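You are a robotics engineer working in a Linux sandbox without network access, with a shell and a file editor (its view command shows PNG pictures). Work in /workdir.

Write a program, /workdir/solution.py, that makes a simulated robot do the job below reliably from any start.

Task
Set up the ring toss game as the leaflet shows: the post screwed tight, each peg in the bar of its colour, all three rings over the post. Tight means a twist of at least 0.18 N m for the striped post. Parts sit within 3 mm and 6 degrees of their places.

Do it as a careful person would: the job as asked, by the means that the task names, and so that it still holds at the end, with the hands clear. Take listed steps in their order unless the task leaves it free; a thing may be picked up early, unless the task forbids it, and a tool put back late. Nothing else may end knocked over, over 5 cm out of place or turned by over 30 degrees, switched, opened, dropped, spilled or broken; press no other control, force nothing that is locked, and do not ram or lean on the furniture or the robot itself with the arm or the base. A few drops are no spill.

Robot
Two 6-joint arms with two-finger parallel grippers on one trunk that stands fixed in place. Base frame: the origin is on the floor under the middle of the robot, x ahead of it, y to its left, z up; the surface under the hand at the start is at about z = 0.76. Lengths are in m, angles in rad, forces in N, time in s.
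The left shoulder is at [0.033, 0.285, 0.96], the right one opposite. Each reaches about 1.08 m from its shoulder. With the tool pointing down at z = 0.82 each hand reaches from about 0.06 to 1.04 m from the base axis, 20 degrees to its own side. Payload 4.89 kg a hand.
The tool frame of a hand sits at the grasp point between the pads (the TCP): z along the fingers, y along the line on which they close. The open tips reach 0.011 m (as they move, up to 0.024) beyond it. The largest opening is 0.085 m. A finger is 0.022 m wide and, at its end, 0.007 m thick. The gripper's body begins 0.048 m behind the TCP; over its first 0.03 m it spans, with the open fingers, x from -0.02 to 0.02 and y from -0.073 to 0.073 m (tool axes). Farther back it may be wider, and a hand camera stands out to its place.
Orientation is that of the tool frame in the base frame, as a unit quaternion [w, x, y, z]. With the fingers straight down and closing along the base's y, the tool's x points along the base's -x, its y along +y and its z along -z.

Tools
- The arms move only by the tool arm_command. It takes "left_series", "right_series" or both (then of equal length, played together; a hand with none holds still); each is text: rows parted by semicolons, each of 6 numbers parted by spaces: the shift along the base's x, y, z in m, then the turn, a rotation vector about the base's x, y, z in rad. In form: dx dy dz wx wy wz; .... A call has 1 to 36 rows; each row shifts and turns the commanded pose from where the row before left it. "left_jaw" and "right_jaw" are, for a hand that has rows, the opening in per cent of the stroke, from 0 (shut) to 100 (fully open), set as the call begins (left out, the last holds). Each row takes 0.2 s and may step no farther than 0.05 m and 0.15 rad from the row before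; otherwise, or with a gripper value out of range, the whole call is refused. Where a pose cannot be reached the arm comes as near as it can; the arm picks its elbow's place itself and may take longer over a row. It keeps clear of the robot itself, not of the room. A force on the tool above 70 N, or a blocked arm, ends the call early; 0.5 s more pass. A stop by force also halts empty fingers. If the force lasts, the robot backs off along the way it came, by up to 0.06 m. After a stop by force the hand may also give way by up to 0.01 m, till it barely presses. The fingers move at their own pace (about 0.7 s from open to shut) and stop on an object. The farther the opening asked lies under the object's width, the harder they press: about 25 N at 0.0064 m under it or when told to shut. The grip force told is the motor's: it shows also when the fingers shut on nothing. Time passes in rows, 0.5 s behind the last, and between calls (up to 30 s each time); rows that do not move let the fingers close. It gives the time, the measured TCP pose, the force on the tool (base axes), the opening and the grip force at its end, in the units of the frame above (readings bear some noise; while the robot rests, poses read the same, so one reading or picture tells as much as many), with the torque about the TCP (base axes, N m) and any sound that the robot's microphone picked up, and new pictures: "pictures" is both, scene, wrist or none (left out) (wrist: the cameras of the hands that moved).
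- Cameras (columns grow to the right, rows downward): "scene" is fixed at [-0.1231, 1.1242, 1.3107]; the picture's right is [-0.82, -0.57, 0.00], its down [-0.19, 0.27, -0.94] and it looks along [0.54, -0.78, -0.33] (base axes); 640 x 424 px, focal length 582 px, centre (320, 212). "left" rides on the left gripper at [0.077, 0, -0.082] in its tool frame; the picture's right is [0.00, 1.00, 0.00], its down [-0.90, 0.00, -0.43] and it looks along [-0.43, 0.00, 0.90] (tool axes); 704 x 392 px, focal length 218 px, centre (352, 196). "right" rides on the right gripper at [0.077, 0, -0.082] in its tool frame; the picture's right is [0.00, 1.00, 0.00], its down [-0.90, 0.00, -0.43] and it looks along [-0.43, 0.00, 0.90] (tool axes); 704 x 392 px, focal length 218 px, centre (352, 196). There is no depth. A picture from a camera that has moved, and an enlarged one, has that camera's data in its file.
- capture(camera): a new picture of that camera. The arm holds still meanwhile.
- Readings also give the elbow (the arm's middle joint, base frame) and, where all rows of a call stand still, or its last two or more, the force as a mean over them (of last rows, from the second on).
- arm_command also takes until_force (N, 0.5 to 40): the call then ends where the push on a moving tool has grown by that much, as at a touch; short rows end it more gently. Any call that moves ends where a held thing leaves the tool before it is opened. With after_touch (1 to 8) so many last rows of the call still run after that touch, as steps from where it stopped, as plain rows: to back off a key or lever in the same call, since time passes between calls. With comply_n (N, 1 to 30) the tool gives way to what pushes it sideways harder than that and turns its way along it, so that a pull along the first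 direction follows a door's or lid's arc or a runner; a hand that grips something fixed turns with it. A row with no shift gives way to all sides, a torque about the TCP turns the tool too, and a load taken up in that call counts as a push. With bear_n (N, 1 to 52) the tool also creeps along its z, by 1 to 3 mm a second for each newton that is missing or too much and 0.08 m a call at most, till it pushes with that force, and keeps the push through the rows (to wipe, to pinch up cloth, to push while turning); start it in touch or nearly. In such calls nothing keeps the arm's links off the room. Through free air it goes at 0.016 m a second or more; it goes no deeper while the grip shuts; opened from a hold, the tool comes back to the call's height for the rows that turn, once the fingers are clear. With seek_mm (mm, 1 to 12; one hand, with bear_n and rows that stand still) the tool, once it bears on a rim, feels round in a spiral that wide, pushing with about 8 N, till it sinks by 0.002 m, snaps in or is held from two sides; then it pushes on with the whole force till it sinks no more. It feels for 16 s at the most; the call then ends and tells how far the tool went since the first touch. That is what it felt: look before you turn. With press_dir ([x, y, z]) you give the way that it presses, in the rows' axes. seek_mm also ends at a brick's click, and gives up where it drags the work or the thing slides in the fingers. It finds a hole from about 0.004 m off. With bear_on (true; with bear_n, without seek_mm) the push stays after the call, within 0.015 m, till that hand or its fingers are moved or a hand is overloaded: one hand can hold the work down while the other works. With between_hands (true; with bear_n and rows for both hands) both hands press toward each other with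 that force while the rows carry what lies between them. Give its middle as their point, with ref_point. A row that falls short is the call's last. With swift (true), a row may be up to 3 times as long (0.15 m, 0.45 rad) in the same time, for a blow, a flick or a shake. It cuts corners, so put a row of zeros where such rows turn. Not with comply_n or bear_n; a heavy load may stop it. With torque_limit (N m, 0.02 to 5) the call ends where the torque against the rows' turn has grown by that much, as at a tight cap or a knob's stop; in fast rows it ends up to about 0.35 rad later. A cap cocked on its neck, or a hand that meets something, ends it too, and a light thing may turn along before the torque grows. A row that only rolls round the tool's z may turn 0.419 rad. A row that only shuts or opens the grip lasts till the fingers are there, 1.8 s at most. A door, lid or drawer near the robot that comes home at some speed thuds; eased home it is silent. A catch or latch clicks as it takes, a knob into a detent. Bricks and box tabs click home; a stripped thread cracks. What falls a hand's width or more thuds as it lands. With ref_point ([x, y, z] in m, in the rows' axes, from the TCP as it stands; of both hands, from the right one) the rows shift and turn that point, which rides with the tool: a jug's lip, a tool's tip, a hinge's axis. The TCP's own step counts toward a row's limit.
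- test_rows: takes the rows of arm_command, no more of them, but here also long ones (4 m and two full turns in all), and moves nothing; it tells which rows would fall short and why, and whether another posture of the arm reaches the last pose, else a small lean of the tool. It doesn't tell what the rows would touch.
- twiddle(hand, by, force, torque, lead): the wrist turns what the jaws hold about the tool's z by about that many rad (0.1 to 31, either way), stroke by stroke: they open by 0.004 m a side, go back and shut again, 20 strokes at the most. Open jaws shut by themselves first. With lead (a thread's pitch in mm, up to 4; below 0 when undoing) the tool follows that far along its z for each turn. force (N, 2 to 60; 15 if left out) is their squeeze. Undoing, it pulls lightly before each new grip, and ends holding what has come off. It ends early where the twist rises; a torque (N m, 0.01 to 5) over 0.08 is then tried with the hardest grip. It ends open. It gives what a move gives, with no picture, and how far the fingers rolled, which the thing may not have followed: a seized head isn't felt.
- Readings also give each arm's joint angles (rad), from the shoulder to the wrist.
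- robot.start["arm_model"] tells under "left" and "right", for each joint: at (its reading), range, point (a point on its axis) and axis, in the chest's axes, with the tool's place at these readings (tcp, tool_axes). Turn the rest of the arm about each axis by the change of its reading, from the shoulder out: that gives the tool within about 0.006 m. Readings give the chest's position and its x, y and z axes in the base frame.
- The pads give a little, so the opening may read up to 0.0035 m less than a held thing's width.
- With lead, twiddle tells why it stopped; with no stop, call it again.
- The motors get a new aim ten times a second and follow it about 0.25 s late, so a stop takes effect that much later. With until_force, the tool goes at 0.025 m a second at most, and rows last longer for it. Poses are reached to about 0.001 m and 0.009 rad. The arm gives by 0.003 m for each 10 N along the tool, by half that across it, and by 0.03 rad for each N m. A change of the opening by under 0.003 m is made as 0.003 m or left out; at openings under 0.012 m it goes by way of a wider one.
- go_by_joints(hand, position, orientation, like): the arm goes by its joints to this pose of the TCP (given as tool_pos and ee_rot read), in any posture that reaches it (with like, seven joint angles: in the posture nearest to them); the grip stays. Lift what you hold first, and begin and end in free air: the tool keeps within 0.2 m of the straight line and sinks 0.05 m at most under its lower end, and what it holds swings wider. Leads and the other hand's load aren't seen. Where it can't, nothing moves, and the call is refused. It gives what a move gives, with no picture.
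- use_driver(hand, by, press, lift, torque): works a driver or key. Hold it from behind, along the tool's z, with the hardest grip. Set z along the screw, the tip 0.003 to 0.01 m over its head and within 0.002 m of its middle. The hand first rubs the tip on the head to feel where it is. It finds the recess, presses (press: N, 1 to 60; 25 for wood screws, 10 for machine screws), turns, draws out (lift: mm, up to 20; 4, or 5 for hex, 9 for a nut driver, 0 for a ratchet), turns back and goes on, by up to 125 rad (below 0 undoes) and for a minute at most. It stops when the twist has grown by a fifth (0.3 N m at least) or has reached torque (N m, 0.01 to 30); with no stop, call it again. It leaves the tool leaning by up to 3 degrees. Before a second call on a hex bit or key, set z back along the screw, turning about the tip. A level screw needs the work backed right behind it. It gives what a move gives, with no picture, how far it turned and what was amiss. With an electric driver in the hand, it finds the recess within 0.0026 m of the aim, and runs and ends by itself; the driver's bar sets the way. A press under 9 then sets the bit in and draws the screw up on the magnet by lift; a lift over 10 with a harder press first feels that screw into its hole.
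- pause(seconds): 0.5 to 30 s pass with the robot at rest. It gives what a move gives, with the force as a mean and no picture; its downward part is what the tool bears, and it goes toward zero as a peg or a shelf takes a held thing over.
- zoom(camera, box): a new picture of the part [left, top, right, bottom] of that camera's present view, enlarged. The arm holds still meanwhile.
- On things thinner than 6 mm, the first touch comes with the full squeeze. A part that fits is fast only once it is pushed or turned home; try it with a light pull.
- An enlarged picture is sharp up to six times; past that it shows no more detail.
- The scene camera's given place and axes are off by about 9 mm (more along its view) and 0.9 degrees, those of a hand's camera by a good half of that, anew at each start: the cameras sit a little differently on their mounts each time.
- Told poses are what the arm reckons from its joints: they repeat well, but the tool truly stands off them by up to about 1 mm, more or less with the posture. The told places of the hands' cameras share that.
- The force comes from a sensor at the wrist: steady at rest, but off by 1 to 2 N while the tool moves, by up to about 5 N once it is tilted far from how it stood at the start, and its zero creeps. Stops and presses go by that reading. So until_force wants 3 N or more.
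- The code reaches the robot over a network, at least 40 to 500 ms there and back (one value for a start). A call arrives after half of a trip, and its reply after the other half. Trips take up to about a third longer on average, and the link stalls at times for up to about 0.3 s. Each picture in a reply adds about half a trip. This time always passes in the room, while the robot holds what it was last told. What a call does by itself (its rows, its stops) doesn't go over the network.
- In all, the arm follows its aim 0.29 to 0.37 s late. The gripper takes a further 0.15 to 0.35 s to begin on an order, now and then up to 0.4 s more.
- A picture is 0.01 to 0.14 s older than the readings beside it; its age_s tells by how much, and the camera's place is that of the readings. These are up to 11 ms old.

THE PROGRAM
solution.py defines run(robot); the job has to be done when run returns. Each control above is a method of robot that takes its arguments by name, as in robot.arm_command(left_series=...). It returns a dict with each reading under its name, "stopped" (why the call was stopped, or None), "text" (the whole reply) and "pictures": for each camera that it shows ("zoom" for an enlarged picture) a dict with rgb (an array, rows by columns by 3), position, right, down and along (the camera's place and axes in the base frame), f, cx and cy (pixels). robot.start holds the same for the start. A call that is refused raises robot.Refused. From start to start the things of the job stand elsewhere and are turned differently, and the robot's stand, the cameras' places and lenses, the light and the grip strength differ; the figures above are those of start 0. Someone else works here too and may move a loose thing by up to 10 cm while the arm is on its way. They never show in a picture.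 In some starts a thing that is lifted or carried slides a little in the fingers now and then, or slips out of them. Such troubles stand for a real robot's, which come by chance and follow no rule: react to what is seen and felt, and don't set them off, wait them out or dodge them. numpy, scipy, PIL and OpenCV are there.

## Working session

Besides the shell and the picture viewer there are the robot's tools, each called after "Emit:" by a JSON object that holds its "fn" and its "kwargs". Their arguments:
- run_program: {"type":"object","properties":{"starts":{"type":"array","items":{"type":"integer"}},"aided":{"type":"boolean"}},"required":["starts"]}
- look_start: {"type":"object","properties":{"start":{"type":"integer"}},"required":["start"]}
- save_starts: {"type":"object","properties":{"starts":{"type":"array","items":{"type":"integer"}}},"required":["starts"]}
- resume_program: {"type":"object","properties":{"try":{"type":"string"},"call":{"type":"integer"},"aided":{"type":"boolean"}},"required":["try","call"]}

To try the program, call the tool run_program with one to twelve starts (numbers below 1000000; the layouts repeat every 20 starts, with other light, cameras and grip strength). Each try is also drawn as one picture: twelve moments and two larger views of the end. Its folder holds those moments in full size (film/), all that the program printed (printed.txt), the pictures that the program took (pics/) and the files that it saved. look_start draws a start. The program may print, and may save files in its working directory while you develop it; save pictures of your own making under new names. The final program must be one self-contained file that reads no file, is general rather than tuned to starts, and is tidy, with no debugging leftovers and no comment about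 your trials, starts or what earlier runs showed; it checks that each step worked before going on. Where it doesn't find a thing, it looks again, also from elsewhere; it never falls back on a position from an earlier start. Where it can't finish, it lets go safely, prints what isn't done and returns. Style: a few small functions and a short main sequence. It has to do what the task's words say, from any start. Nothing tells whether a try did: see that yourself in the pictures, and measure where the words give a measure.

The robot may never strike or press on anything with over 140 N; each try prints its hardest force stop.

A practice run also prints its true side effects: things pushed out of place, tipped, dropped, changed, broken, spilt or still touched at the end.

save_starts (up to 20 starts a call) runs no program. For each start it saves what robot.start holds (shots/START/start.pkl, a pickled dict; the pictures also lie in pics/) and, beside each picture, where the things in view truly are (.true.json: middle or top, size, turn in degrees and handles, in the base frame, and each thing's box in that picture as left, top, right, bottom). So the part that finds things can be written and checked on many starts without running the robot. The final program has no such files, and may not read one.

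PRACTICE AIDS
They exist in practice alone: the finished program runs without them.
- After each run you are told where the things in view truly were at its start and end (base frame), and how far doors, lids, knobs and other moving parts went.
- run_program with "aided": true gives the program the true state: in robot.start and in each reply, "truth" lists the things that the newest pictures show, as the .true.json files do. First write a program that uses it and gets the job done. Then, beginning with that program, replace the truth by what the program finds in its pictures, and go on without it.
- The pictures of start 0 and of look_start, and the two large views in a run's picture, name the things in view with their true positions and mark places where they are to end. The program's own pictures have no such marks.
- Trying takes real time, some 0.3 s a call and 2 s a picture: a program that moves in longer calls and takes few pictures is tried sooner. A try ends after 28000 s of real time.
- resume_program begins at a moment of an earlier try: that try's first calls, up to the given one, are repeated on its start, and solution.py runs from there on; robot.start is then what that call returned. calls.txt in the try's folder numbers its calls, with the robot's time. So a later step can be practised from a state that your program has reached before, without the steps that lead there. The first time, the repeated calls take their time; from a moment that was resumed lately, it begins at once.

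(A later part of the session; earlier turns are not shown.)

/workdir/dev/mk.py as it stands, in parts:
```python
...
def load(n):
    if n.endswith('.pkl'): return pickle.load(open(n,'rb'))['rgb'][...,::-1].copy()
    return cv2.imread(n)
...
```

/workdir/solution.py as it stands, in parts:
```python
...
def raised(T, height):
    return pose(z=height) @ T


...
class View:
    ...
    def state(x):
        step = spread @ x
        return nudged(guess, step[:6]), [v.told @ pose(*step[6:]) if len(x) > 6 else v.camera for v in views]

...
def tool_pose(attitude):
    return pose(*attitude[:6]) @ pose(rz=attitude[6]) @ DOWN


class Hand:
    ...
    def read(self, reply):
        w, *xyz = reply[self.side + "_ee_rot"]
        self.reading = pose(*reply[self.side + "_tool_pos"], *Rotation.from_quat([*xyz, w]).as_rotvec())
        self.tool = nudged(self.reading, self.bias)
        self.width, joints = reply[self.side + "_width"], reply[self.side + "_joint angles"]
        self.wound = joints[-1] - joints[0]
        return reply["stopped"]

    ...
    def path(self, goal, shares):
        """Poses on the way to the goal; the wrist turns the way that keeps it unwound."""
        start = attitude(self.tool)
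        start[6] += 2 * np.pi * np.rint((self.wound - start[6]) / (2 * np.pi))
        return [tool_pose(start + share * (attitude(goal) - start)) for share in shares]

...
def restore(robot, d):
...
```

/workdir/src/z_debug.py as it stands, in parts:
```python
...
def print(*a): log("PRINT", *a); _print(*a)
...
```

```bash
cd /workdir; cat src/b_hand.py; cat src/z_debug.py; cat dev/build.sh; cat dev/lab.py
```

```text
# ---------------------------------------------------------------- hands

CAMERA = pose(0.077, 0, -0.0812, ry=-0.4446) @ pose(rz=np.pi / 2)
OPEN, TOUCH = 0.085, 5


class Trouble(Exception):
    """A step did not work out."""


def attitude(tool):
    """A tool pose as its place, its lean from straight down (a rotation vector) and its yaw."""
    lean = unit(np.cross([0, 0, -1], tool[:3, 2])) * tilt(tool @ DOWN)
    return np.r_[tool[:3, 3], lean, heading(pose(0, 0, 0, *-lean) @ tool @ DOWN)]


def tool_pose(attitude):
    return pose(*attitude[:6]) @ pose(rz=attitude[6]) @ DOWN


class Hand:
    """One arm with its gripper and camera. Its tool pose is kept in the frame of its pictures."""

    def __init__(self, robot, side):
        self.robot, self.side, self.sign = robot, side, 1 if side == "left" else -1
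        self.mount, self.bias = np.eye(4), np.zeros(6)
        self.load = self.taken = self.held = None
        self.lens = robot.start["pictures"][side]
        self.read(robot.start)

    def read(self, reply):
        w, *xyz = reply[self.side + "_ee_rot"]
        self.reading = pose(*reply[self.side + "_tool_pos"], *Rotation.from_quat([*xyz, w]).as_rotvec())
        self.tool = nudged(self.reading, self.bias)
        self.width, joints = reply[self.side + "_width"], reply[self.side + "_joint angles"]
        self.wound = joints[-1] - joints[0]
        return reply["stopped"]

    def play(self, rows, jaw=None, **options):
        """Runs the rows, with the jaw's opening in m. Tells why they were stopped, if they were."""
        options[self.side + "_series"] = "; ".join(" ".join(f"{v:.5f}" for v in row) for row in rows)
        if jaw is not None:
            options[self.side + "_jaw"] = float(100 * jaw / OPEN)
        stopped = self.read(self.robot.arm_command(**options))
        if self.load and (self.width < self.load.shape.grip - 0.006 or "left the" in (stopped or "")):
            lost, self.load = self.load, None
            raise Trouble(f"the {lost.shape.name} slipped out of the fingers")
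        return stopped

    def stay(self, jaw=None, **options):
        return self.play(np.zeros((4, 6)), jaw, **options)

    def path(self, goal, shares):
        """Poses on the way to the goal; the wrist turns the way that keeps it unwound."""
        start = attitude(self.tool)
        start[6] += 2 * np.pi * np.rint((self.wound - start[6]) / (2 * np.pi))
        return [tool_pose(start + share * (attitude(goal) - start)) for share in shares]

    def go(self, goal, jaw=None, **options):
        """Eases the tool to the goal. With until_force it tells whether it touched; any other stop is trouble."""
        for _ in range(2):
            whole = between(*self.path(goal, [0, 0.01])) * 100
            count = int(2 + np.pi / 2 * max(norm(whole[:3]) / 0.035, norm(whole[3:]) / 0.13))
            poses = self.path(goal, (1 - np.cos(np.linspace(0, np.pi, count + 1))) / 2)
            rows = [*map(between, poses, poses[1:]), np.zeros(6)]
            for k in range(0, len(rows), 36):
                stopped = self.play(rows[k:k + 36], jaw, **options)
                if stopped and options:
                    return True
                if stopped:
                    raise Trouble(f"the {self.side} arm was {stopped}")
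            if distance(self.tool, goal) < 0.004:
                return False
        raise Trouble(f"the {self.side} hand does not get where it should")

    def reach(self, goal):
        """Goes gently to a pose close to things."""
        if self.go(goal, until_force=TOUCH) and distance(self.tool, goal) > 0.003:
            raise Trouble(f"something is in the {self.side} hand's way")

    def let_go(self, jaw):
        self.load = None
        self.stay(jaw)

    def look(self, points=None):
        """A new view, enlarged round the points if there are any."""
        middle = np.array([self.lens["cx"], self.lens["cy"]])
        centre, half = middle, middle
        if points is not None:
            local = apply(inv(self.tool @ CAMERA @ self.mount), points)
            depth = np.maximum(local[:, 2:], 0.02)
            pixels, margin = self.lens["f"] * local[:, :2] / depth + middle, self.lens["f"] * 0.015 / depth
            low, high = np.clip([(pixels - margin).min(0), (pixels + margin).max(0)], 0, 2 * middle)
            half = middle * np.clip(((high - low) / 2 / middle).max(), 0.25, 1)
            centre = np.clip((low + high) / 2, half, 2 * middle - half)
        box = np.rint(np.r_[centre - half, centre + half]).astype(int).tolist()
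        picture = self.robot.zoom(camera=self.side, box=box)["pictures"]["zoom"]
        self.tool = camera_pose(picture) @ inv(CAMERA)
        self.bias = between(self.reading, self.tool)
        return View(picture, self.mount, self.tool, self.width)


# ---------------------------------------------------------------- what stands on the table


class Part:
    """A part with its pose: in the base frame while it is loose, in the cross's frame once it is built in."""

    def __init__(self, shape, T):
        self.shape, self.T = shape, T

    @property
    def points(self):
        return apply(self.T, self.shape.points)

    @property
    def middle(self):
        return apply(self.T, self.shape.middle)


def box_gap(boxes, frame, points):
    """The least distance from the points to boxes that ride with this frame; below 0 where one is inside."""
    beyond = np.abs(apply(inv(frame), points)[:, None] - boxes.mean(1)) - (boxes[:, 1] - boxes[:, 0]) / 2
    return np.min(norm(np.maximum(beyond, 0), axis=2) + np.minimum(beyond.max(2), 0), initial=1.0)


def clearance(tool, opening, obstacles, load=None):
    """How far the gripper, and a load (shape, pose in the tool), stay off the obstacles and the boards."""
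    near = obstacles[norm(obstacles - tool[:3, 3], axis=1) < 0.3]
    boxes = gripper_boxes(opening)
    lowest = np.min(boxes[8:] * tool[2, :3], 1).sum(1).min() + tool[2, 3]
    gap = min(box_gap(boxes, tool, near), lowest - BOARD)
    if load:
        shape, held = load
        gap = min(gap, box_gap(np.array([[shape.points.min(0), shape.points.max(0)]]), tool @ held, near))
    return gap


def best_pose(hand, options, opening, obstacles):
    """Of the tool poses, the one that has room round it and above it, and suits the arm best."""
    def merit(tool):
        gap = min(clearance(raised(tool, height), opening, obstacles) for height in (0, 0.03, 0.06))
        yaw = abs(attitude(tool)[6])
        return min(gap, 0.015) + 0.006 * tool[:2, 2] @ [0.4, -0.9 * hand.sign] - 0.002 * yaw - (yaw > 2.3)

    return max(options, key=merit)


def ring_grip(side):
    """The tool in a ring's frame: on its wall, leaning along it so that the gripper can pass down the post."""
    return pose(-0.0088, side * RING_RADIUS, 0.019, ry=-np.pi / 4) @ pose(rz=np.pi) @ DOWN


def grips(part):
    """The tool poses in which the part can be taken."""
    T = part.T
    if part.shape is RED_BAR:
        return [T @ turn @ pose(0.036, 0, 0.003) @ DOWN for turn in turns(2)]
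    if part.shape is RING:
        options = [T @ turn @ ring_grip(side) for turn in turns(24) for side in (-1, 1)]
        return [tool for tool in options if tool[2, 3] > T[2, 3] + 0.0175]
    if tilt(T) < 0.6:
        return [T @ turn @ pose(z=0.09 if part.shape is POST else 0.04) @ DOWN for turn in turns(24)]
    flat = pose(*part.middle, rz=np.arctan2(T[1, 2], T[0, 2]))
    over = 0.028 - (0.0145 if part.shape is POST else 0.01)
    return [flat @ pose(0.015, 0, over, ry=lean) @ turn @ DOWN for lean, turn in zip((0.95, 0.6), turns(2))]


def steadying_grips(cross):
    """The tool poses that hold one arm of the cross, leaning away from the post."""
    return [cross @ turn @ pose(-along, 0, 0.0065, ry=-lean) @ DOWN
            for turn in turns(4) for along, lean in ((0.125, 0.45), (0.125, 0.3), (0.11, 0.35))]


# ================================================================ DEBUG
import pickle, sys, time, traceback
np.set_printoptions(precision=4, suppress=True, linewidth=170)
def mm(A, B):
    d = between(A, B); return np.round(np.r_[d[:3] * 1000, np.degrees(d[3:])], 1)
NOW = {"t": 0, "n": 0, "calls": 0, "job": None, "depth": 0}
_print = print
def log(*a):
    with open("log.txt", "a") as f: _print(f"[{NOW['calls']} {NOW['t']:.0f}s]", *a, file=f)
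def print(*a): log("PRINT", *a); _print(*a)
STATES = {}
def snapshot():
    j = NOW["job"]
    if j is None: return
    P = lambda p: p and (p.shape.name, p.T.copy())
    d = {k: v for k, v in vars(j).items() if isinstance(v, (int, float, np.ndarray)) and k != "fixed"}
    d.update(cross=P(j.cross), loose=[P(p) for p in j.loose], built=[P(p) for p in j.built])
    for h in (j.left, j.right): d[h.side] = dict(mount=h.mount, bias=h.bias, load=P(h.load), held=h.held, taken=h.taken)
    STATES[NOW["calls"]] = d; STATES["fixed"] = j.fixed
def restore(robot, d):
    SH = {s.name: s for s in (YELLOW_BAR, RED_BAR, CROSS, POST, RING, RED_PEG, YELLOW_PEG)}
    robot.start = dict(robot.start, pictures={s: dict(f=217.9, cx=352.0, cy=196.0) for s in ("left", "right")})
    if "left_tool_pos" not in robot.start: robot.start.update({k: v for k, v in robot.r.pause(seconds=0.5).items() if k != "pictures"}); NOW["calls"] += 1
    j = Job(robot); P = lambda p: p and Part(SH[p[0]], np.array(p[1]))
    for k, v in d.items():
        if k in ("left", "right"):
            h = getattr(j, k); vars(h).update(v); h.load = P(v["load"]); h.read(robot.start)
        else: setattr(j, k, P(v) if k == "cross" else [P(p) for p in v] if k in ("loose", "built") else v)
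    NOW["job"] = j
    return j
class Spy:
    def __init__(self, robot): self.r = robot; self.Refused = robot.Refused; self.start = robot.start
    def __getattr__(self, name):
        def call(**k):
            r = getattr(self.r, name)(**k); NOW["calls"] += 1; NOW["t"] = r.get("time", NOW["t"])
            snapshot()
            side = k.get("hand") or ("left" if "left_series" in k else "right")
            if name != "zoom" and (r["stopped"] or "bear_n" in k or name == "twiddle" or k.get(side + "_jaw") == 0 or "sound" in r["text"]):
                extra = " ".join(l for l in r["text"].split("\n") if l.startswith(("sound", "fingers", "strokes", "seek", "heard")))
                log("   ", name, side[0], {a: b for a, b in k.items() if "series" not in a and a not in("press_dir","hand")}, r[side + "_tool_pos"], r[side + "_width"], r[side + "_wrist_force"], r[side + "_gripper_force"], (r["stopped"] or "").replace("the force on the tool changed by as much as was asked; the commanded pose now lies on the row's line, as far along as the tool got", "TOUCH").replace("stopped in ", "")[:130], extra)
            return r
        return call
_look = Hand.look
def look(self, points=None):
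    v = _look(self, points); NOW["n"] += 1; v.n = NOW["n"]; return v
Hand.look = look
_View = View.__init__
def View_init(self, picture, mount, tool, opening):
    _View(self, picture, mount, tool, opening)
    d = {k: picture[k] for k in ("right", "down", "along", "position", "f", "cx", "cy")}
    d.update(png=cv2.imencode(".png", picture["rgb"])[1].tobytes(), mount=mount, tool=tool, opening=opening)
    pickle.dump(d, open(f"v{NOW['n'] + 1:03d}.pkl", "wb"))
View.__init__ = View_init
_fit = fit
FITS = []
def fit(shape, guess, views, slack, reach=0.005, axes=np.eye(4)):
    T, s = _fit(shape, guess, views, slack, reach, axes)
    who = sys._getframe(1).f_code.co_name
    FITS.append((who, shape.name, guess, [v.n for v in views], list(slack), reach, axes, T, s))
    if who not in ("<listcomp>", "detect", "see_load", "<genexpr>", "refine") and reach > 0.0015:
        log("   fit", who, shape.name, [v.n for v in views], T[:3, 3], mm(guess, T), round(s, 2))
    return T, s
def traced(name, after=None):
    f = getattr(Job, name)
    def g(self, *a, **k):
        NOW["job"] = self
        if after is None: log(name, *[getattr(getattr(x, "shape", 0), "name", getattr(x, "side", "")) for x in a])
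        before = a[0].held if name == "see_load" else None
        r = f(self, *a, **k)
        if after: after(self, r, before, *a)
        return r
    setattr(Job, name, g)
for n_ in ("lay_bar", "screw_post", "set_peg", "hang_ring", "steady", "push_ring"): traced(n_)
traced("survey", lambda j, r, b, *a: log("survey", np.round(a, 2), "; ".join(f"{p.shape.name} {p.middle.round(3)}" + f" tilt {tilt(p.T):.2f}" * int(tilt(p.T) > 0.05) for p in j.loose if abs(p.middle[1] - a[0]) < 0.25)))
traced("calibrate", lambda j, r, b, h: log("mount", h.side, between(np.eye(4), h.mount)))
traced("see_load", lambda j, r, b, h, v: log("   held", v.n, mm(b, h.held), np.round([f[-1] for f in FITS[-9:]], 2)))
traced("inspect", lambda j, r, b, p: log("   INSPECT", p.shape.name, mm(level(p.T, heading(r)), r), np.round([f[-1] for f in FITS[-6:] if f[1] == p.shape.name], 2)))
traced("see_part", lambda j, r, b, h, p, vs: log("   part", p.shape.name, vs[-1].n, p.T[:3, 3], round(tilt(p.T), 2), np.round([f[-1] for f in FITS[-2:]], 2)))
traced("line_up", lambda j, r, b, h, *a: log("   seat", attitude(r), mm(h.tool, r)))
_best = best_pose
def best_pose(hand, options, opening, obstacles, *a, **k):
    T = _best(hand, options, opening, obstacles, *a, **k); log("   best", attitude(T), round(clearance(T, opening, obstacles), 4)); return T
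_run = run
def run(robot):
    t0 = time.time()
    try: _run(Spy(robot))
    except Exception: print(traceback.format_exc()[-400:])
    pickle.dump(FITS, open("fits.pkl", "wb")); pickle.dump(STATES, open("states.pkl", "wb")); log("END", round(time.time() - t0))
cd /workdir/src; if [ "$1" = final ]; then cat a_vis.py b_hand.py c_job.py > ../solution.py; else cat a_vis.py b_hand.py c_job.py z_debug.py $1 > ../solution.py; fi; cd ..; python3 -c "import solution" && wc -l solution.py; rm -rf __pycache__
import sys,pickle,glob,os
for f in ('a_vis','b_hand','c_job'): exec(open(f'/workdir/src/{f}.py').read())
np.set_printoptions(precision=4,suppress=True,linewidth=170)
SH={s.name:s for s in (YELLOW_BAR,RED_BAR,CROSS,POST,RING,RED_PEG,YELLOW_PEG)}
def mm(A,B):
    d=between(A,B); return np.round(np.r_[d[:3]*1000,np.degrees(d[3:])],1)
def rd(r): return glob.glob('/workdir/runs/%03d_*'%r)[0]
def V(r,n):
    d=pickle.load(open(rd(r)+'/v%03d.pkl'%n,'rb')); d['rgb']=cv2.imdecode(np.frombuffer(d['png'],np.uint8),1)
    v=View(d,d['mount'],d['tool'],d['opening']); v.raw=d['rgb']; v.n=n; return v
def F(r): return pickle.load(open(rd(r)+'/fits.pkl','rb'))
def overlay(view,items,scale=1.0,crop=None):
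    im=cv2.resize(view.raw[...,::-1].copy(),None,fx=scale,fy=scale,interpolation=cv2.INTER_CUBIC)
    for shape,T in items:
        o=outline(shape,T,view); p,at,n,_=find_edges(shape,T,view,0.001)
        ok={tuple(q) for q,m in zip(p,np.sum((view.project(apply(T,p))[0]-at)*n,1)) if abs(m)<0.8+0.0004*view.f/distance(view.camera,T)}
        for q,u in zip(o[0],o[1]): cv2.circle(im,tuple(np.rint(((u+0.5)*scale-0.5)*16).astype(int)),18,(0,255,0) if tuple(q) in ok else (255,0,255),-1,cv2.LINE_AA,4)
    if crop:
        shape,T=items[0]; u=(view.project(apply(T,shape.middle))[0]*scale).astype(int)
        im=cv2.copyMakeBorder(im,900,900,900,900,0); im=im[900+u[1]-crop[1]//2:900+u[1]+crop[1]//2,900+u[0]-crop[0]//2:900+u[0]+crop[0]//2]
    cv2.putText(im,str(view.n),(4,18),0,0.6,(0,255,0),2)
    return im
def save(ims,cols):
    ims=list(ims)
    while len(ims)%cols: ims.append(ims[0]*0)
    cv2.imwrite('/workdir/dev/a.png',np.vstack([np.hstack(ims[i:i+cols]) for i in range(0,len(ims),cols)]))
if __name__=='__main__':
    r=int(sys.argv[1]); sc=float(sys.argv[2]); fits=F(r) if os.path.exists(rd(r)+'/fits.pkl') else []
    ims=[]
    for n in map(int,sys.argv[4:]):
        last={}
        for f in fits:
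            if n in f[3] and f[0] not in('detect','<listcomp>') and (f[1] not in last or f[0]!='see_load' or f[8]>last[f[1]][1]): last[f[1]]=(f[7],f[8])
        ims.append(overlay(V(r,n),[(SH[k],t[0]) for k,t in last.items()],sc))
    save(ims,int(sys.argv[3]))
```

```bash
cd /workdir; cat src/c_job.py
```

```text
# ---------------------------------------------------------------- the job

ROUGH = np.array([0.01, 0.01, 0.01, 0.1, 0.1, 0.1])
LEVEL = np.array([0.005, 0.005, 0.005, 0.002, 0.002, 0.05])
ON_TABLE = np.array([0.01, 0.01, 0.001, 0.002, 0.002, 0.05])
IN_FINGERS = np.array([0.001, 0.0005, 0.002, 0.003, 0.01, 0.003])
MOUNT = np.array([0.005, 0.005, 0.01, 0.01, 0.01, 0.01])
SEEN, GLIMPSED = 0.5, 0.35
TIGHT = 0.28


def above(point, height, yaw=0.0):
    return pose(point[0], point[1], point[2] + height, rz=yaw) @ DOWN


def refine(shape, guess, views):
    """Fits a part whose pose is roughly known; one that stands nearly level is taken to stand level."""
    T, support = fit(shape, guess, views, ROUGH / 2, 0.006)
    return fit(shape, level(T, heading(T)), views, LEVEL, 0.003) if tilt(T) < 0.05 else (T, support)


def detect(shape, views, lies, low, high):
    """The poses between low and high (x, y) in which the views show this shape, the surest first."""
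    fits = [fit(shape, guess, views, ROUGH, 0.006) for view in views for guess in candidates(shape, view, lies, low, high, 4)]
    return [T for T, support in sorted(fits, key=lambda f: -f[1]) if support > SEEN]


class Job:
    """The two hands, and what they know of the cross, the parts built into it and the loose parts."""

    def __init__(self, robot):
        self.robot = robot
        self.left, self.right = self.hands = Hand(robot, "left"), Hand(robot, "right")
        self.cross, self.loose, self.built = None, [], []
        self.fixed, self.front, self.back, self.last_y = np.zeros((0, 3)), 0.3, 1.0, 0.0

    # ------------------------------------------------------------ getting about

    def obstacles(self, without=None):
        points = [part.points for part in [self.cross, *self.loose] if part is not without]
        points += [apply(self.cross.T, part.points) for part in self.built if part is not without]
        return np.concatenate([self.fixed, *points])

    def travel(self, hand, goal, jaw=None):
        """Goes up as far as is needed to clear everything, over to the goal and down to it."""
        obstacles, load = self.obstacles(), hand.load and (hand.load.shape, hand.held)
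        opening, way = max(hand.width, jaw or 0), hand.path(goal, np.linspace(0, 1, 20))
        for floor in min(hand.tool[2, 3], goal[2, 3]) + np.arange(0, 0.25, 0.015):
            if all(clearance(raised(T, max(floor - T[2, 3], 0)), opening, obstacles, load) > 0.012 for T in way):
                break
        if goal[2, 3] < TABLE + 0.17:
            floor = max(floor, min(hand.tool[2, 3], goal[2, 3] + 0.04))
        if floor > hand.tool[2, 3] + 0.002:
            hand.go(raised(hand.tool, floor - hand.tool[2, 3]))
        hand.go(raised(goal, max(floor - goal[2, 3], 0)), jaw)
        if floor > goal[2, 3] + 0.002:
            hand.reach(goal)

    def park(self, hand):
        x, y, _ = self.cross.T[:3, 3]
        rest = above([x - 0.12, y + 0.45 * hand.sign, TABLE], 0.3)
        if distance(hand.tool, rest) > 0.1:
            self.travel(hand, rest, OPEN)

    def other(self, hand):
        return self.right if hand is self.left else self.left

    def hand_for(self, y):
        """The hand for work at this y, with the other one out of its way."""
        nearest = min(self.hands, key=lambda hand: abs(hand.tool[1, 3] - y))
        hand = nearest if abs(y - self.cross.T[1, 3]) < 0.13 else self.hands[int(y < self.cross.T[1, 3])]
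        self.park(self.other(hand))
        return hand

    # ------------------------------------------------------------ finding and measuring

    def find_cross(self, hand, shape, x, y):
        """Looks for the yellow bar, or the cross, from several places round x, y."""
        for dx, dy in ((0, 0), (0.1, 0), (0, 0.12 * hand.sign), (-0.1, 0), (0.18, -0.1 * hand.sign)):
            hand.go(raised(hand.tool, max(TABLE + 0.3 - hand.tool[2, 3], 0)))
            hand.go(above([x + dx, y + dy, TABLE], 0.3))
            for T in detect(shape, [hand.look()], shape.stands, (self.front, -0.4), (self.back, 0.4)):
                return level(raised(T, TABLE + BAR_HEIGHT - T[2, 3]), heading(T))
        raise Trouble(f"the {shape.name} is not to be seen")

    def calibrate(self, hand):
        """Finds how the camera sits on the hand, from views of the yellow bar with the hand turned."""
        views, T = [], self.cross.T
        for height, yaw in ((0.2, 0), (0.16, hand.sign), (0.16, -hand.sign), (0.09, 0)):
            self.travel(hand, above(T[:3, 3], height, yaw))
            views.append(hand.look(self.cross.points))
        for reach in (0.015, 0.004):
            T, support = fit(YELLOW_BAR, T, views, np.r_[ON_TABLE, MOUNT], reach)
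        if support < 0.7:
            raise Trouble("the yellow bar is not where it seemed to be")
        self.cross.T, hand.mount = T, inv(views[0].told) @ views[0].camera

    def see_cross(self, hand, views):
        """Measures the cross again; if it has gone from its place, looks for it and starts the step anew."""
        T, support = fit(self.cross.shape, self.cross.T, views, ON_TABLE, 0.006)
        if support < GLIMPSED:
            T = self.find_cross(hand, self.cross.shape, *self.cross.T[:2, 3])
            self.cross.T = min((T @ turn for turn in turns(2)), key=lambda F: norm(between(F, self.cross.T)))
            raise Trouble("the cross has been moved")
        self.cross.T = T

    def survey(self, y, fallen=False):
        """Notes the loose parts on the stretch of table round this y."""
        hand, views = self.hand_for(y), []
        for dy in (-0.05, 0.05):
            self.travel(hand, above([self.back - 0.14, y + dy, TABLE], 0.25), OPEN)
            views.append(hand.look())
        self.loose = [part for part in self.loose if abs(part.middle[1] - y) > 0.2]
        for shape in (RED_BAR, POST, RING, YELLOW_PEG, RED_PEG):
            if sum(part.shape is shape for part in self.built) == shape.count:
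                continue
            for T in detect(shape, views, shape.stands + shape.lies * fallen, (self.front, y - 0.25), (self.back, y + 0.25)):
                known = [part.middle for part in self.loose] + [apply(self.cross.T, part.middle) for part in self.built]
                if all(norm(apply(T, shape.middle) - middle) > 0.015 for middle in known):
                    self.loose.append(Part(shape, T))

    def get_ready(self):
        """Finds the yellow bar, sets both cameras right on it and looks over the table."""
        self.cross = Part(YELLOW_BAR, self.find_cross(self.left, YELLOW_BAR, self.left.tool[0, 3] + 0.08, 0.05))
        x, y, _ = self.cross.T[:3, 3]
        self.front, self.back = x - 0.2, x + 0.14
        ys, zs = np.mgrid[-0.8:0.8:0.025, 0:0.28:0.025].reshape(2, -1)
        self.fixed = np.c_[self.back + 0.55 * zs, ys, TABLE + zs]
        for hand in self.hands:
            self.park(self.other(hand))
            self.calibrate(hand)
        for side in (-1, 1):
            self.survey(y + 0.32 * side)
        rack = np.mgrid[-0.016:0.017:0.008, -0.04:0.041:0.008, 0:1].reshape(3, -1).T
        self.fixed = np.concatenate([self.fixed] + [rack + part.T[:3, 3] for part in self.loose if "peg" in part.shape.name])

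    def find(self, shape):
        """The nearest loose part of this shape; if none is known, looks over the whole table for one."""
        y = self.cross.T[1, 3]
        stretches = sorted(y + np.array([-0.45, -0.15, 0.15, 0.45]), key=lambda at: abs(at - self.last_y))
        while not any(part.shape is shape for part in self.loose):
            if not stretches:
                raise Trouble(f"no {shape.name} is to be seen")
            self.survey(stretches.pop(0), fallen=True)
        return min((part for part in self.loose if part.shape is shape), key=lambda part: abs(part.middle[1] - y))

    def see_part(self, hand, part, views):
        """Measures a loose part again with one more view; if it is not there any more, forgets it."""
        views.append(hand.look(part.points))
        T, _ = refine(part.shape, part.T, views)
        if fit(part.shape, T, views[-1:], ROUGH / 10, 0.0015)[1] < GLIMPSED:
            self.loose.remove(part)
            raise Trouble(f"the {part.shape.name} is not where it was")
        part.T = T

    def see_load(self, hand, view):
        """Measures how the part sits in the fingers; it may have slid or swung in them."""
        shape = hand.load.shape
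        slides = [pose()] + [pose(z=0.006 * k) for k in (-1, 1, 2, 3)] + [pose(ry=0.12 * k) for k in (-2, -1, 1, 2)]
        fits = [fit(shape, hand.tool @ slide @ hand.taken, [view], IN_FINGERS, 0.004, hand.tool) for slide in slides]
        T, support = max(fits, key=lambda f: f[1] + 0.06 * (f is fits[0]))
        if support > GLIMPSED:
            hand.held = inv(hand.tool) @ T

    def inspect(self, part):
        """Looks from two sides at a part's place. Gives its pose on the cross, or takes it off the list of built parts."""
        place, views = apply(self.cross.T, part.T[:3, 3]), []
        hand = self.hand_for(place[1])
        points = np.r_[apply(self.cross.T, part.points), self.cross.points]
        for yaw in (0.7, -0.7):
            self.travel(hand, above([*place[:2], TABLE], 0.19, yaw))
            views.append(hand.look(points[norm(points[:, :2] - place[:2], axis=1) < 0.1]))
        self.see_cross(hand, views)
        guesses = [self.cross.T @ part.T]
        if part.shape is RING:
            lies = [pose(z=place[2]) @ turn for turn in turns(18, np.pi / 2)]
            guesses += candidates(RING, views[0], lies, place[:2] - 0.018, place[:2] + 0.018, 2)
        T, support = max((refine(part.shape, guess, views) for guess in guesses), key=lambda f: f[1])
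        if support < GLIMPSED:
            self.built.remove(part)
            raise Trouble(f"the {part.shape.name} is not in its place")
        return inv(self.cross.T) @ T

    def check(self, part):
        """Makes sure that a part sits in its place; if it does not, it counts as loose again."""
        T = self.inspect(part)
        if distance(T, part.T) > 0.0025 or tilt(T) > 0.08:
            self.built.remove(part)
            self.loose.append(Part(part.shape, self.cross.T @ T))
            raise Trouble(f"the {part.shape.name} does not sit well")

    # ------------------------------------------------------------ taking and setting down

    def fetch(self, shape):
        """Takes up a loose part of this shape, unless a hand has one already. Gives the hand that holds it."""
        for hand in self.hands:
            if hand.load:
                return hand
        part, views = self.find(shape), []
        hand, opening = self.hand_for(part.middle[1]), shape.grip + shape.play
        self.travel(hand, above(part.middle, 0.17), opening)
        self.see_part(hand, part, views)
        grip = inv(part.T) @ best_pose(hand, grips(part), opening, self.obstacles(part))
        self.travel(hand, raised(part.T @ grip, 0.07))
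        self.see_part(hand, part, views)
        hand.reach(part.T @ grip)
        self.see_part(hand, part, views)
        hand.stay(0)
        self.loose.remove(part)
        if abs(hand.width - shape.grip) > 0.004:
            raise Trouble(f"the fingers missed the {shape.name}")
        hand.load = part
        hand.held = hand.taken = inv(hand.tool) @ part.T
        hand.go(raised(hand.tool, 0.03))
        return hand

    def line_up(self, hand, place, height):
        """Brings the held part this high over its place on the cross. Gives the tool pose that seats it."""
        def seat():
            return self.cross.T @ place @ inv(hand.held)

        self.travel(hand, raised(seat(), height))
        for _ in range(4):
            view = hand.look()
            self.see_cross(hand, [view])
            self.see_load(hand, view)
            error = between(hand.tool, raised(seat(), height))
            if norm(error[:2]) < 0.0006 and norm(error[3:]) < 0.01:
                break
            hand.go(raised(seat(), height))
        return seat()

    def spun(self, hand, place, count):
        """The place, turned about its axis in whichever of so many ways suits the hand best."""
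        options = [self.cross.T @ place @ turn @ inv(hand.held) for turn in turns(count)]
        opening = hand.load.shape.grip + hand.load.shape.play / 2
        return inv(self.cross.T) @ best_pose(hand, options, opening, self.obstacles()) @ hand.held

    def lower(self, hand, seat, short, feels):
        """Lowers the held part till it is at most this short of its seat, feeling for the way where it lands on an edge."""
        hand.go(raised(seat, -0.002), until_force=TOUCH)
        for feel in feels:
            if hand.tool[2, 3] > seat[2, 3] + short:
                hand.stay(bear_n=10, press_dir=[0, 0, -1], **feel)
        if hand.tool[2, 3] > seat[2, 3] + short:
            raise Trouble(f"the {hand.load.shape.name} does not go down into its place")

    def release(self, hand, part):
        hand.let_go(part.shape.grip + part.shape.play)
        self.built.append(part)
        hand.go(raised(hand.tool, 0.05))

    # ------------------------------------------------------------ the leaflet's steps

    def lay_bar(self, bar):
        if bar not in self.built:
            hand = self.fetch(RED_BAR)
            seat = self.line_up(hand, self.spun(hand, bar.T, 2), 0.03)
            self.lower(hand, seat, 0.003, [dict(seek_mm=2)] * 3)
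            self.release(hand, bar)
        self.check(bar)
        self.cross.shape = CROSS

    def steady(self, hand):
        """Holds the cross by one of its arms."""
        self.travel(hand, above(self.cross.T[:3, 3] + [-0.03, 0.08 * hand.sign, 0], 0.2))
        self.see_cross(hand, [hand.look(self.cross.points)])
        options = [T for T in steadying_grips(self.cross.T) if T[0, 2] > 0 > T[1, 2] * hand.sign]
        grip = inv(self.cross.T) @ best_pose(hand, options, 0.055, self.obstacles(self.cross))
        self.travel(hand, raised(self.cross.T @ grip, 0.04), 0.055)
        self.see_cross(hand, [hand.look()])
        hand.reach(self.cross.T @ grip)
        hand.stay(0)
        if abs(hand.width - RED_BAR.grip) > 0.004:
            raise Trouble("the fingers missed the cross")

    def screw_post(self, post):
        hand = self.fetch(POST)
        helper = self.other(hand)
        self.steady(helper)
        seat = self.line_up(hand, self.spun(hand, post.T, 24), STUD + 0.007)
        self.lower(hand, seat, STUD - 0.002, [{}, dict(seek_mm=2)])
        hand.load = None
        for _ in range(6):
            stopped = hand.read(self.robot.twiddle(hand=hand.side, by=20, force=20, torque=TIGHT, lead=1.25))
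            if stopped:
                break
        self.built.append(post)
        hand.go(raised(hand.tool, 0.07))
        helper.let_go(0.055)
        helper.go(raised(helper.tool, 0.05))
        self.check(post)
        if "torque" not in (stopped or ""):
            raise Trouble("the post does not come tight")

    def set_peg(self, peg):
        if peg not in self.built:
            hand = self.fetch(peg.shape)
            seat = self.line_up(hand, self.spun(hand, peg.T, 24), TENON + 0.007)
            self.lower(hand, seat, TENON - 0.006, [{}, dict(seek_mm=2)])
            hand.stay(bear_n=13, press_dir=[0, 0, -1])
            self.release(hand, peg)
        self.check(peg)

    def hang_ring(self, ring):
        if ring not in self.built:
            hand = self.fetch(RING)
            aside = pose(*0.006 * unit(inv(hand.held)[:3, 3] * [1, 1, 0]))
            place = self.spun(hand, ring.T, 48) @ aside
            seat = self.line_up(hand, place, POST_HEIGHT + 0.02 - place[2, 3])
            hand.go(raised(seat, -0.001), until_force=TOUCH)
            if hand.tool[2, 3] > seat[2, 3] + 0.005:
                raise Trouble("the ring does not go down the post")
            hand.let_go(0.025)
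            hand.go(hand.tool @ pose(z=-0.03))
            ring.T = level(ring.T, heading(place))
            self.built.append(ring)
        for _ in range(5):
            T = self.inspect(ring)
            if distance(T, ring.T) < 0.0018:
                return
            self.push_ring(ring, T)
        raise Trouble("the ring does not come to the middle")

    def push_ring(self, ring, T):
        """Pushes a ring that lies at T with the fingertips, till the post stands in its middle."""
        hand = self.hand_for(self.cross.T[1, 3])
        side = level(ring.T, np.arctan2(T[1, 3], T[0, 3]))
        tips = side @ pose(0.0445, 0, 0.002, ry=0.3) @ pose(0.011, 0, 0.024)
        options = [self.cross.T @ tips @ turn @ DOWN for turn in turns(2)]
        end = inv(self.cross.T) @ best_pose(hand, options, 0.025, self.obstacles(ring))
        start = pose(*side[:3, 0] * (norm(T[:2, 3]) + 0.005)) @ end
        self.travel(hand, raised(self.cross.T @ start, 0.03), 0.025)
        self.see_cross(hand, [hand.look()])
        hand.reach(self.cross.T @ start)
        hand.go(self.cross.T @ end, until_force=TOUCH)
        hand.go(raised(self.cross.T @ start, 0.005))

    def recover(self):
        """Frees the empty hands and looks again at the stretch of table where the trouble was."""
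        for hand in self.hands:
            if hand.load:
                continue
            if hand.tool[2, 3] < TABLE + 0.15:
                hand.let_go(min(hand.width + 0.015, OPEN))
                hand.go(raised(hand.tool, 0.06))
        if self.cross and not any(hand.load for hand in self.hands):
            self.survey(self.last_y, fallen=True)

    def attempt(self, step, *arguments):
        for tries_left in range(5, -1, -1):
            try:
                return step(*arguments)
            except Trouble as trouble:
                if not tries_left:
                    raise
                print(f"Trying again, as {trouble}.")
                self.last_y = min(self.hands, key=lambda hand: hand.tool[2, 3]).tool[1, 3]
                self.recover()


def run(robot):
    job = Job(robot)
    job.attempt(job.get_ready)
    for step, part in plan(job):
        job.attempt(step, part)
    for hand in job.hands:
        job.park(hand)


def plan(job):
    steps = [(job.lay_bar, Part(RED_BAR, ACROSS)), (job.screw_post, Part(POST, pose()))]
    steps += [(job.set_peg, Part(shape, arm @ pose(along)))
              for shape, arm in ((YELLOW_PEG, pose()), (RED_PEG, ACROSS)) for along in (-HOLE_AT, HOLE_AT)]
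    return steps + [(job.hang_ring, Part(RING, pose(z=(k + 0.5) * RING_HEIGHT))) for k in range(3)]
```

```bash
cd /workdir; ls runs; ls runs/012_start0 | head -30; grep -n "hang_ring" -A60 runs/012_start0/printed.txt | cut -c1-260 | head -90
```

```text
002_start2
003_start2
004_start2
005_start2
006_start2
007_start2
008_start2
009_start2
010_start3
011_start3
012_start0
012_start17
012_start7
012_start8
calls.txt
film
film.png
fits.pkl
pics
printed.txt
solution.py
states.pkl
v001.pkl
v002.pkl
v003.pkl
v004.pkl
v005.pkl
v006.pkl
v007.pkl
v008.pkl
v009.pkl
v010.pkl
v011.pkl
v012.pkl
v013.pkl
v014.pkl
v015.pkl
v016.pkl
v017.pkl
v018.pkl
v019.pkl
v020.pkl
v021.pkl
v022.pkl
114:[192 544s] hang_ring ring
115-[194 549s]    part ring 59 [ 0.7253 -0.1934  0.7777] 0.0 [0.74 0.72]
116-[194 549s]    best [ 0.6901 -0.2079  0.7967  0.7758  0.1231  0.     -1.4137] 0.0467
117-[197 557s]    part ring 60 [ 0.7259 -0.1937  0.7764] 0.0 [0.64 0.78]
118-[199 561s]    part ring 61 [ 0.726  -0.1938  0.7766] 0.0 [0.57 0.63]
119-[200 563s]     arm_command r {'right_jaw': 0.0} [0.6909, -0.2093, 0.7961] 0.0192 [-0.1, -0.6, 0.4] 25.0  
120-[201 565s]    best [ 0.6011  0.0375  0.8099  0.777  -0.1361  0.     -1.7392] -0.0054
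121-[204 575s]     arm_command r {'until_force': 5} [0.5961, 0.0365, 0.9477] 0.0192 [-1.2, -0.8, -1.6] 25.1 row 17 (right hand): TOUCH 
122-Trying again, as something is in the right hand's way.
123:[204 575s] hang_ring ring
124-[204 575s]    best [ 0.6011  0.0375  0.8099  0.777  -0.1361  0.     -1.7392] -0.0054
125-Trying again, as the right hand does not get where it should.
126:[210 587s] hang_ring ring
127-[210 587s]    best [ 0.6011  0.0375  0.8099  0.777  -0.1361  0.     -1.7392] -0.0054
128-Trying again, as the right hand does not get where it should.
129:[216 599s] hang_ring ring
130-[216 599s]    best [ 0.6011  0.0375  0.8099  0.777  -0.1361  0.     -1.7392] -0.0054
131-Trying again, as the right hand does not get where it should.
132:[220 607s] hang_ring ring
133-[220 607s]    best [ 0.6011  0.0375  0.8099  0.777  -0.1361  0.     -1.7392] -0.0054
134-Trying again, as the right hand does not get where it should.
135:[224 615s] hang_ring ring
136-[224 615s]    best [ 0.6011  0.0375  0.8099  0.777  -0.1361  0.     -1.7392] -0.0054
137-Traceback (most recent call last):
138-  File "solution.py", line 986, in run
139-    try: _run(Spy(robot))
140-         ~~~~^^^^^^^^^^^^
141-  File "solution.py", line 892, in run
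142-    job.attempt(step, part)
143-    ~~~~~~~~~~~^^^^^^^^^^^^
144-  File "solution.py", line 879, in attempt
145-    return step(*arguments)
146-  File "solution.py", line 969, in g
147-    r = f(self, *a, **k)
148:  File "solution.py", line 836, in hang_ring
149-    seat = self.line_up(hand, place, POST_HEIGHT + 0.02 - place[2, 3])
150-  File "solution.py", line 969, in g
151-    r = f(self, *a, **k)
152-  File "solution.py", line 748, in line_up
153-    self.travel(hand, raised(seat(), height))
154-    ~~~~~~~~~~~^^^^^^^^^^^^^^^^^^^^^^^^^^^^^^
155-  File "solution.py", line 581, in travel
156-    hand.go(raised(goal, max(floor - goal[2, 3], 0)), jaw)
157-    ~~~~~~~^^^^^^^^^^^^^^^^^^^^^^^^^^^^^^^^^^^^^^^^^^^^^^^
158-  File "solution.py", line 426, in go
159-    raise Trouble(f"the {self.side} hand does not get where it should")
160-<run_path>.Trouble: the right hand does not get where it should
161-
162-
163-................................................................................................................................................................................................................................................................
164-[228 621s] END 515
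```

```bash
cd /workdir; tail -40 runs/012_start8/printed.txt | cut -c1-260; tail -20 runs/012_start8/calls.txt | cut -c1-400
```

```text
Trying again, as the right hand does not get where it should.
[133 489s] set_peg yellow peg
[133 489s]    best [ 0.8222  0.154   0.822   0.0001 -0.0028  0.     -0.0612] 0.0158
Trying again, as the right hand does not get where it should.
[135 492s] set_peg yellow peg
[135 492s]    best [ 0.8222  0.154   0.822   0.0001 -0.0028  0.     -0.0612] 0.0158
Trying again, as the right hand does not get where it should.
[137 496s] set_peg yellow peg
[137 496s]    best [ 0.8222  0.154   0.822   0.0001 -0.0028  0.     -0.0612] 0.0158
Trying again, as the right hand does not get where it should.
[139 499s] set_peg yellow peg
[139 499s]    best [ 0.8222  0.154   0.822   0.0001 -0.0028  0.     -0.0612] 0.0158
Traceback (most recent call last):
  File "solution.py", line 986, in run
    try: _run(Spy(robot))
         ~~~~^^^^^^^^^^^^
  File "solution.py", line 892, in run
    job.attempt(step, part)
    ~~~~~~~~~~~^^^^^^^^^^^^
  File "solution.py", line 879, in attempt
    return step(*arguments)
  File "solution.py", line 969, in g
    r = f(self, *a, **k)
  File "solution.py", line 825, in set_peg
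    seat = self.line_up(hand, self.spun(hand, peg.T, 24), TENON + 0.007)
  File "solution.py", line 969, in g
    r = f(self, *a, **k)
  File "solution.py", line 748, in line_up
    self.travel(hand, raised(seat(), height))
    ~~~~~~~~~~~^^^^^^^^^^^^^^^^^^^^^^^^^^^^^^
  File "solution.py", line 581, in travel
    hand.go(raised(goal, max(floor - goal[2, 3], 0)), jaw)
    ~~~~~~~^^^^^^^^^^^^^^^^^^^^^^^^^^^^^^^^^^^^^^^^^^^^^^^
  File "solution.py", line 426, in go
    raise Trouble(f"the {self.side} hand does not get where it should")
<run_path>.Trouble: the right hand does not get where it should


....................................................................................................................................................................................................................................................................
[141 502s] END 418
122 464.0 s arm_command
123 466.8 s arm_command
124 467.3 s zoom
125 471.6 s arm_command
126 472.1 s zoom
127 474.8 s arm_command
128 476.7 s arm_command
129 479.8 s arm_command
130 484.6 s arm_command
131 485.8 s arm_command
132 487.6 s arm_command
133 489.0 s arm_command
134 490.8 s arm_command
135 492.4 s arm_command
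136 494.1 s arm_command
137 495.7 s arm_command
138 497.4 s arm_command
139 498.8 s arm_command
140 500.5 s arm_command
141 501.8 s arm_command
```

```bash
cd /workdir; python3 - <<'E'
import pickle,glob,pprint
d=pickle.load(open(sorted(glob.glob('shots/*/start.pkl'))[0],'rb'))
pprint.pprint(d['arm_model'],width=200)
print(d.keys())
print(d['text'])
E
cat dev/x1.py | cut -c1-200; ls dev; sed -n 195,215p runs/012_start0/calls.txt
```

```text
{'left': {'at': [0.19844, 0.185, 0.0, 1.6071, 1.79193, 1.57132, 0.20176],
          'axis': [[0.0, 0.0, -1.0], [0.1971, 0.9804, 0.0], [0.0, 0.0, 0.0], [0.1971, 0.9804, 0.0], [-0.1971, -0.9804, 0.0], [0.9804, -0.1971, -0.0003], [0.0002, -0.0006, 1.0]],
          'point': [[0.06, 0.42, 0.0], [0.0328, 0.2847, 0.0], [0.0328, 0.2847, 0.0], [0.1353, 0.3977, 0.4177], [0.5102, 0.3223, 0.3316], [0.4852, 0.1978, 0.3316], [0.5832, 0.1782, 0.2316]],
          'range': [[-2.96706, 2.96706], [-1.65806, 1.95477], [0.0, 0.0], [0.03491, 2.86234], [-1.15192, 4.76475], [-2.96706, 2.96706], [-3.05433, 3.05433]],
          'slides': [False, False, False, False, False, False, False],
          'tcp': [0.5832, 0.1783, 0.0896],
          'tool_axes': [[-1.0, -0.0034, 0.0002], [-0.0034, 1.0, 0.0006], [-0.0002, 0.0006, -1.0]]},
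 'right': {'at': [-0.20333, 0.16249, 0.0, 1.70623, 1.86837, 1.57045, -0.20281],
           'axis': [[0.0, 0.0, 1.0], [0.202, 0.9794, 0.0], [0.0, 0.0, 0.0], [0.202, 0.9794, 0.0], [-0.202, -0.9794, 0.0], [-0.9794, 0.202, 0.0004], [-0.0003, 0.0004, -1.0]],
           'point': [[0.06, -0.42, 0.0], [0.0879, -0.2848, 0.0], [0.0879, -0.2848, 0.0], [0.1288, -0.427, 0.4194], [0.4958, -0.5027, 0.3043], [0.5214, -0.3783, 0.3043], [0.6193, -0.3985, 0.2043]],
           'range': [[-2.96706, 2.96706], [-1.65806, 1.95477], [0.0, 0.0], [0.03491, 2.86234], [-1.15192, 4.76475], [-2.96706, 2.96706], [-3.05433, 3.05433]],
           'slides': [False, False, False, False, False, False, False],
           'tcp': [0.6193, -0.3984, 0.0622],
           'tool_axes': [[-1.0, 0.0006, 0.0003], [0.0006, 1.0, 0.0004], [-0.0003, 0.0004, -1.0]]}}
dict_keys(['stopped', 'text', 'time', 'left_tool_pos', 'left_ee_rot', 'left_wrist_force', 'left_torque', 'left_width', 'left_gripper_force', 'left_joint angles', 'left_elbow', 'right_tool_pos', 'right_ee_rot', 'right_wrist_force', 'right_torque', 'right_width', 'right_gripper_force', 'right_joint angles', 'right_elbow', 'chest position', 'chest axes', 'pictures', 'arm_model'])
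time: 0.0
left_tool_pos: [0.5832, 0.1782, 1.0497]
left_ee_rot: [0.0, -0.002, 1.0, 0.0]
left_wrist_force: [0.0, 0.0, 0.0]
left_torque: [0.0, 0.0, 0.0]
left_width: 0.0853
left_gripper_force: 0.1
left_joint angles: [0.199, 0.185, 0.0, 1.607, 1.792, 1.571, 0.202]
left_elbow: [0.1351, 0.398, 1.3781]
right_tool_pos: [0.6193, -0.3985, 1.022]
right_ee_rot: [0.0, 0.0, 1.0, 0.0]
right_wrist_force: [0.0, 0.0, 0.0]
right_torque: [0.0, 0.0, 0.0]
right_width: 0.0853
right_gripper_force: 0.1
right_joint angles: [-0.204, 0.162, 0.0, 1.707, 1.868, 1.571, -0.202]
right_elbow: [0.129, -0.4271, 1.3788]
chest position: [0.0, -0.0001, 0.9599]
chest axes: [[1.0, 0.0, 0.0], [0.0, 1.0, 0.0], [0.0, 0.0, 1.0]]
def _run(robot):
    j=restore(robot,dict(cross=('cross',pose(0.7318,-0.0219,0.7822,rz=np.radians(125.8))),right=dict(mount=pose(-0.0014,-0.0047,-0.0092,0.0043,0.0045,0.0031),load=('yellow peg',pose()),held=pose(z=0.0
    h=j.right; v=h.look(); j.see_cross(h,[v]); j.see_load(h,v)
    hole=j.cross.T@pose(-HOLE_AT)
    def rep(tag):
        r=robot.r.capture(camera='right'); 
        v=h.look(); j.see_cross(h,[v]); j.see_load(h,v); log(tag,'peg in hole frame',mm(level(j.cross.T@pose(-HOLE_AT),0),level(h.tool@h.held,0)),'tilt',tilt(h.tool@h.held), h.held[:3,3])
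        for t in r.get('truth',[]):
            if t['name'] in('yellow peg','yellow base bar') and t['centre'][1]>-0.2: log('   truth',t['name'],t['centre'],t['yaw'],t['tilt'])
    rep('hover')
    seat=pose(*(hole[:3,3]-(h.tool@h.held)[:3,3]))@h.tool
    h.go(raised(seat,-0.002),until_force=5); rep('touch')
    for n in (4,8,12,16,20):
        h.stay(bear_n=n); rep('bear %d'%n)
a.png
b.png
build.sh
draw.py
geo.py
hand1.py
lab.py
lib0.py
m0.png
m1.png
m2.png
m3.png
m4.png
mk.py
mont.py
o0.txt
o1.txt
refit.py
t1.py
t2.py
t3.py
t4.py
t5.py
t5rms.py
t6.py
t7.py
t8.py
t9.py
vis.py
x1.py
195 554.7 s arm_command
196 557.2 s arm_command
197 557.2 s zoom
198 561.1 s arm_command
199 561.2 s zoom
200 563.3 s arm_command
201 564.8 s arm_command
202 567.7 s arm_command
203 571.2 s arm_command
204 575.2 s arm_command
205 579.0 s arm_command
206 579.9 s arm_command
207 581.7 s arm_command
208 584.8 s arm_command
209 585.7 s arm_command
210 586.8 s arm_command
211 590.5 s arm_command
212 591.4 s arm_command
213 593.4 s arm_command
214 596.7 s arm_command
215 597.6 s arm_command
```

View /workdir/runs/012_start0/film.png

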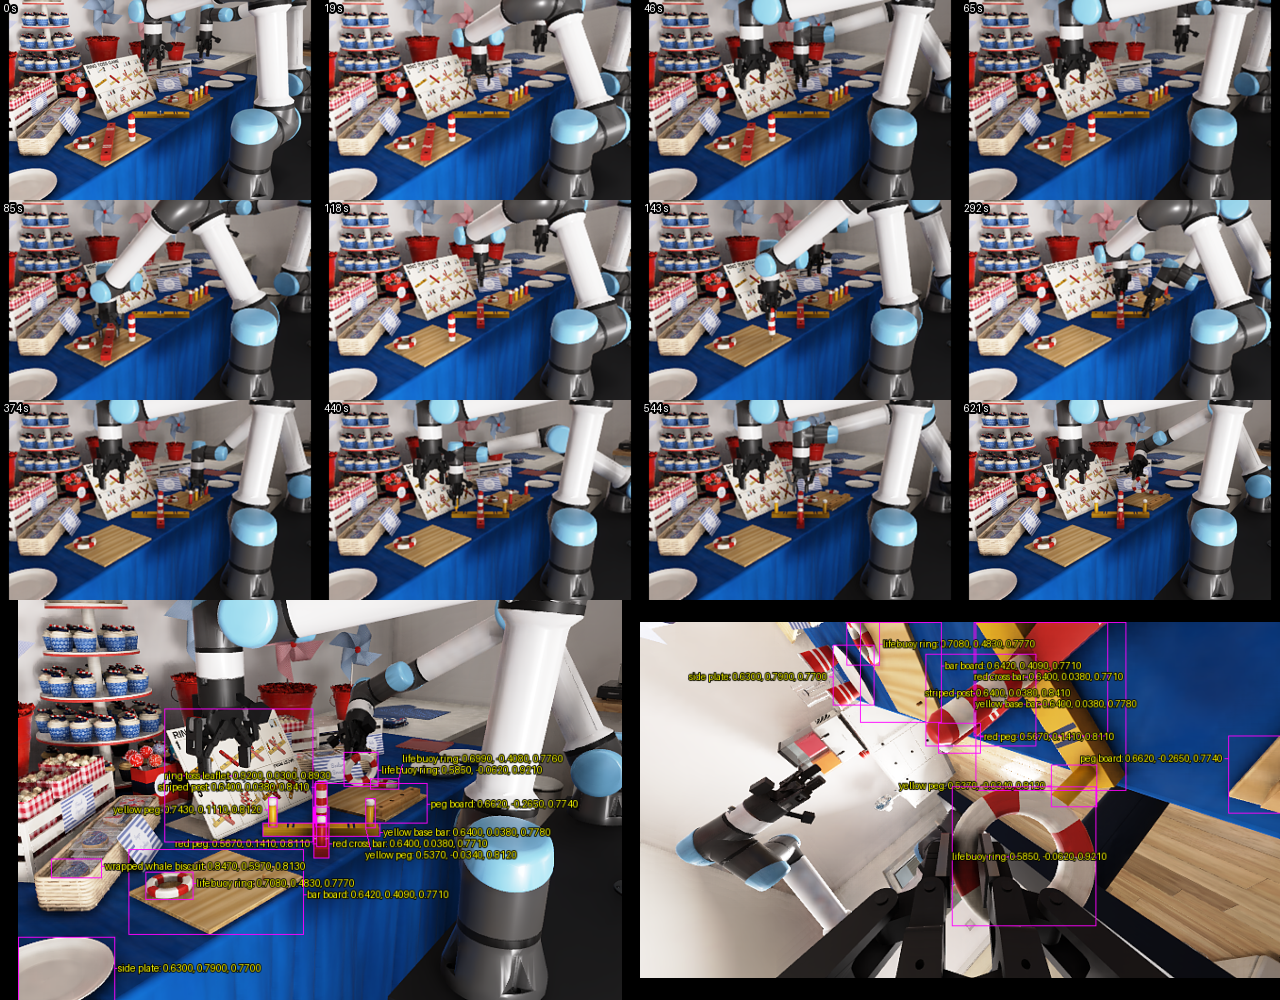

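```bash
cd /workdir; cat > dev/state.py <<'E'
"""usage: state.py FOLDER CALL BODY.py -> builds solution.py with the job state at that call embedded"""
import sys,pickle,base64,os,zlib
import numpy as np
folder,call,body=sys.argv[1:4]
S=pickle.load(open(f'/workdir/runs/{folder}/states.pkl','rb'))
call=int(call); k=max(c for c in S if c!='fixed' and c<=call)
d=dict(S[k]); d['fixed']=S['fixed']
print('state',k,[p[0] for p in d['built']],[p[0] for p in d['loose']],d['left']['load'] and d['left']['load'][0],d['right']['load'] and d['right']['load'][0])
open('/tmp/extra.py','w').write("import base64,zlib\nSTATE=pickle.loads(zlib.decompress(base64.b64decode(%r)))\n"%base64.b64encode(zlib.compress(pickle.dumps(d))).decode()+open(body).read())
os.system('sh /workdir/dev/build.sh /tmp/extra.py')
E
cat > dev/x2.py <<'E'
def _run(robot):
    j=restore(robot,STATE); h=j.right
    goal=tool_pose(np.array([0.6011,0.0375,0.935,0.777,-0.1361,0.,-1.7392]))
    def show(r): print({k:v for k,v in r.items() if k.startswith('right') or k=='stopped'})
    show(robot.r.pause(seconds=0.5))
    for g in (goal, raised(goal,0.03)):
        ps=h.path(g,np.linspace(0,1,8)); rows=[*map(between,ps,ps[1:])]
        print(robot.r.test_rows(right_series="; ".join(" ".join(f"{v:.5f}" for v in row) for row in rows))['text'])
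    ps=h.path(goal,np.linspace(0,1,8)); rows=[*map(between,ps,ps[1:])]
    r=robot.r.arm_command(right_series="; ".join(" ".join(f"{v:.5f}" for v in row) for row in rows)); print(r['text'])
    h.read(r)
    ps=h.path(goal,np.linspace(0,1,8)); rows=[*map(between,ps,ps[1:])]
    r=robot.r.arm_command(right_series="; ".join(" ".join(f"{v:.5f}" for v in row) for row in rows)); print(r['text'])
E
python3 dev/state.py 012_start0 204 dev/x2.py
```

```text
1006 solution.py
state 204 ['red bar', 'post', 'yellow peg', 'yellow peg', 'red peg', 'red peg'] ['ring', 'ring'] None ring
```

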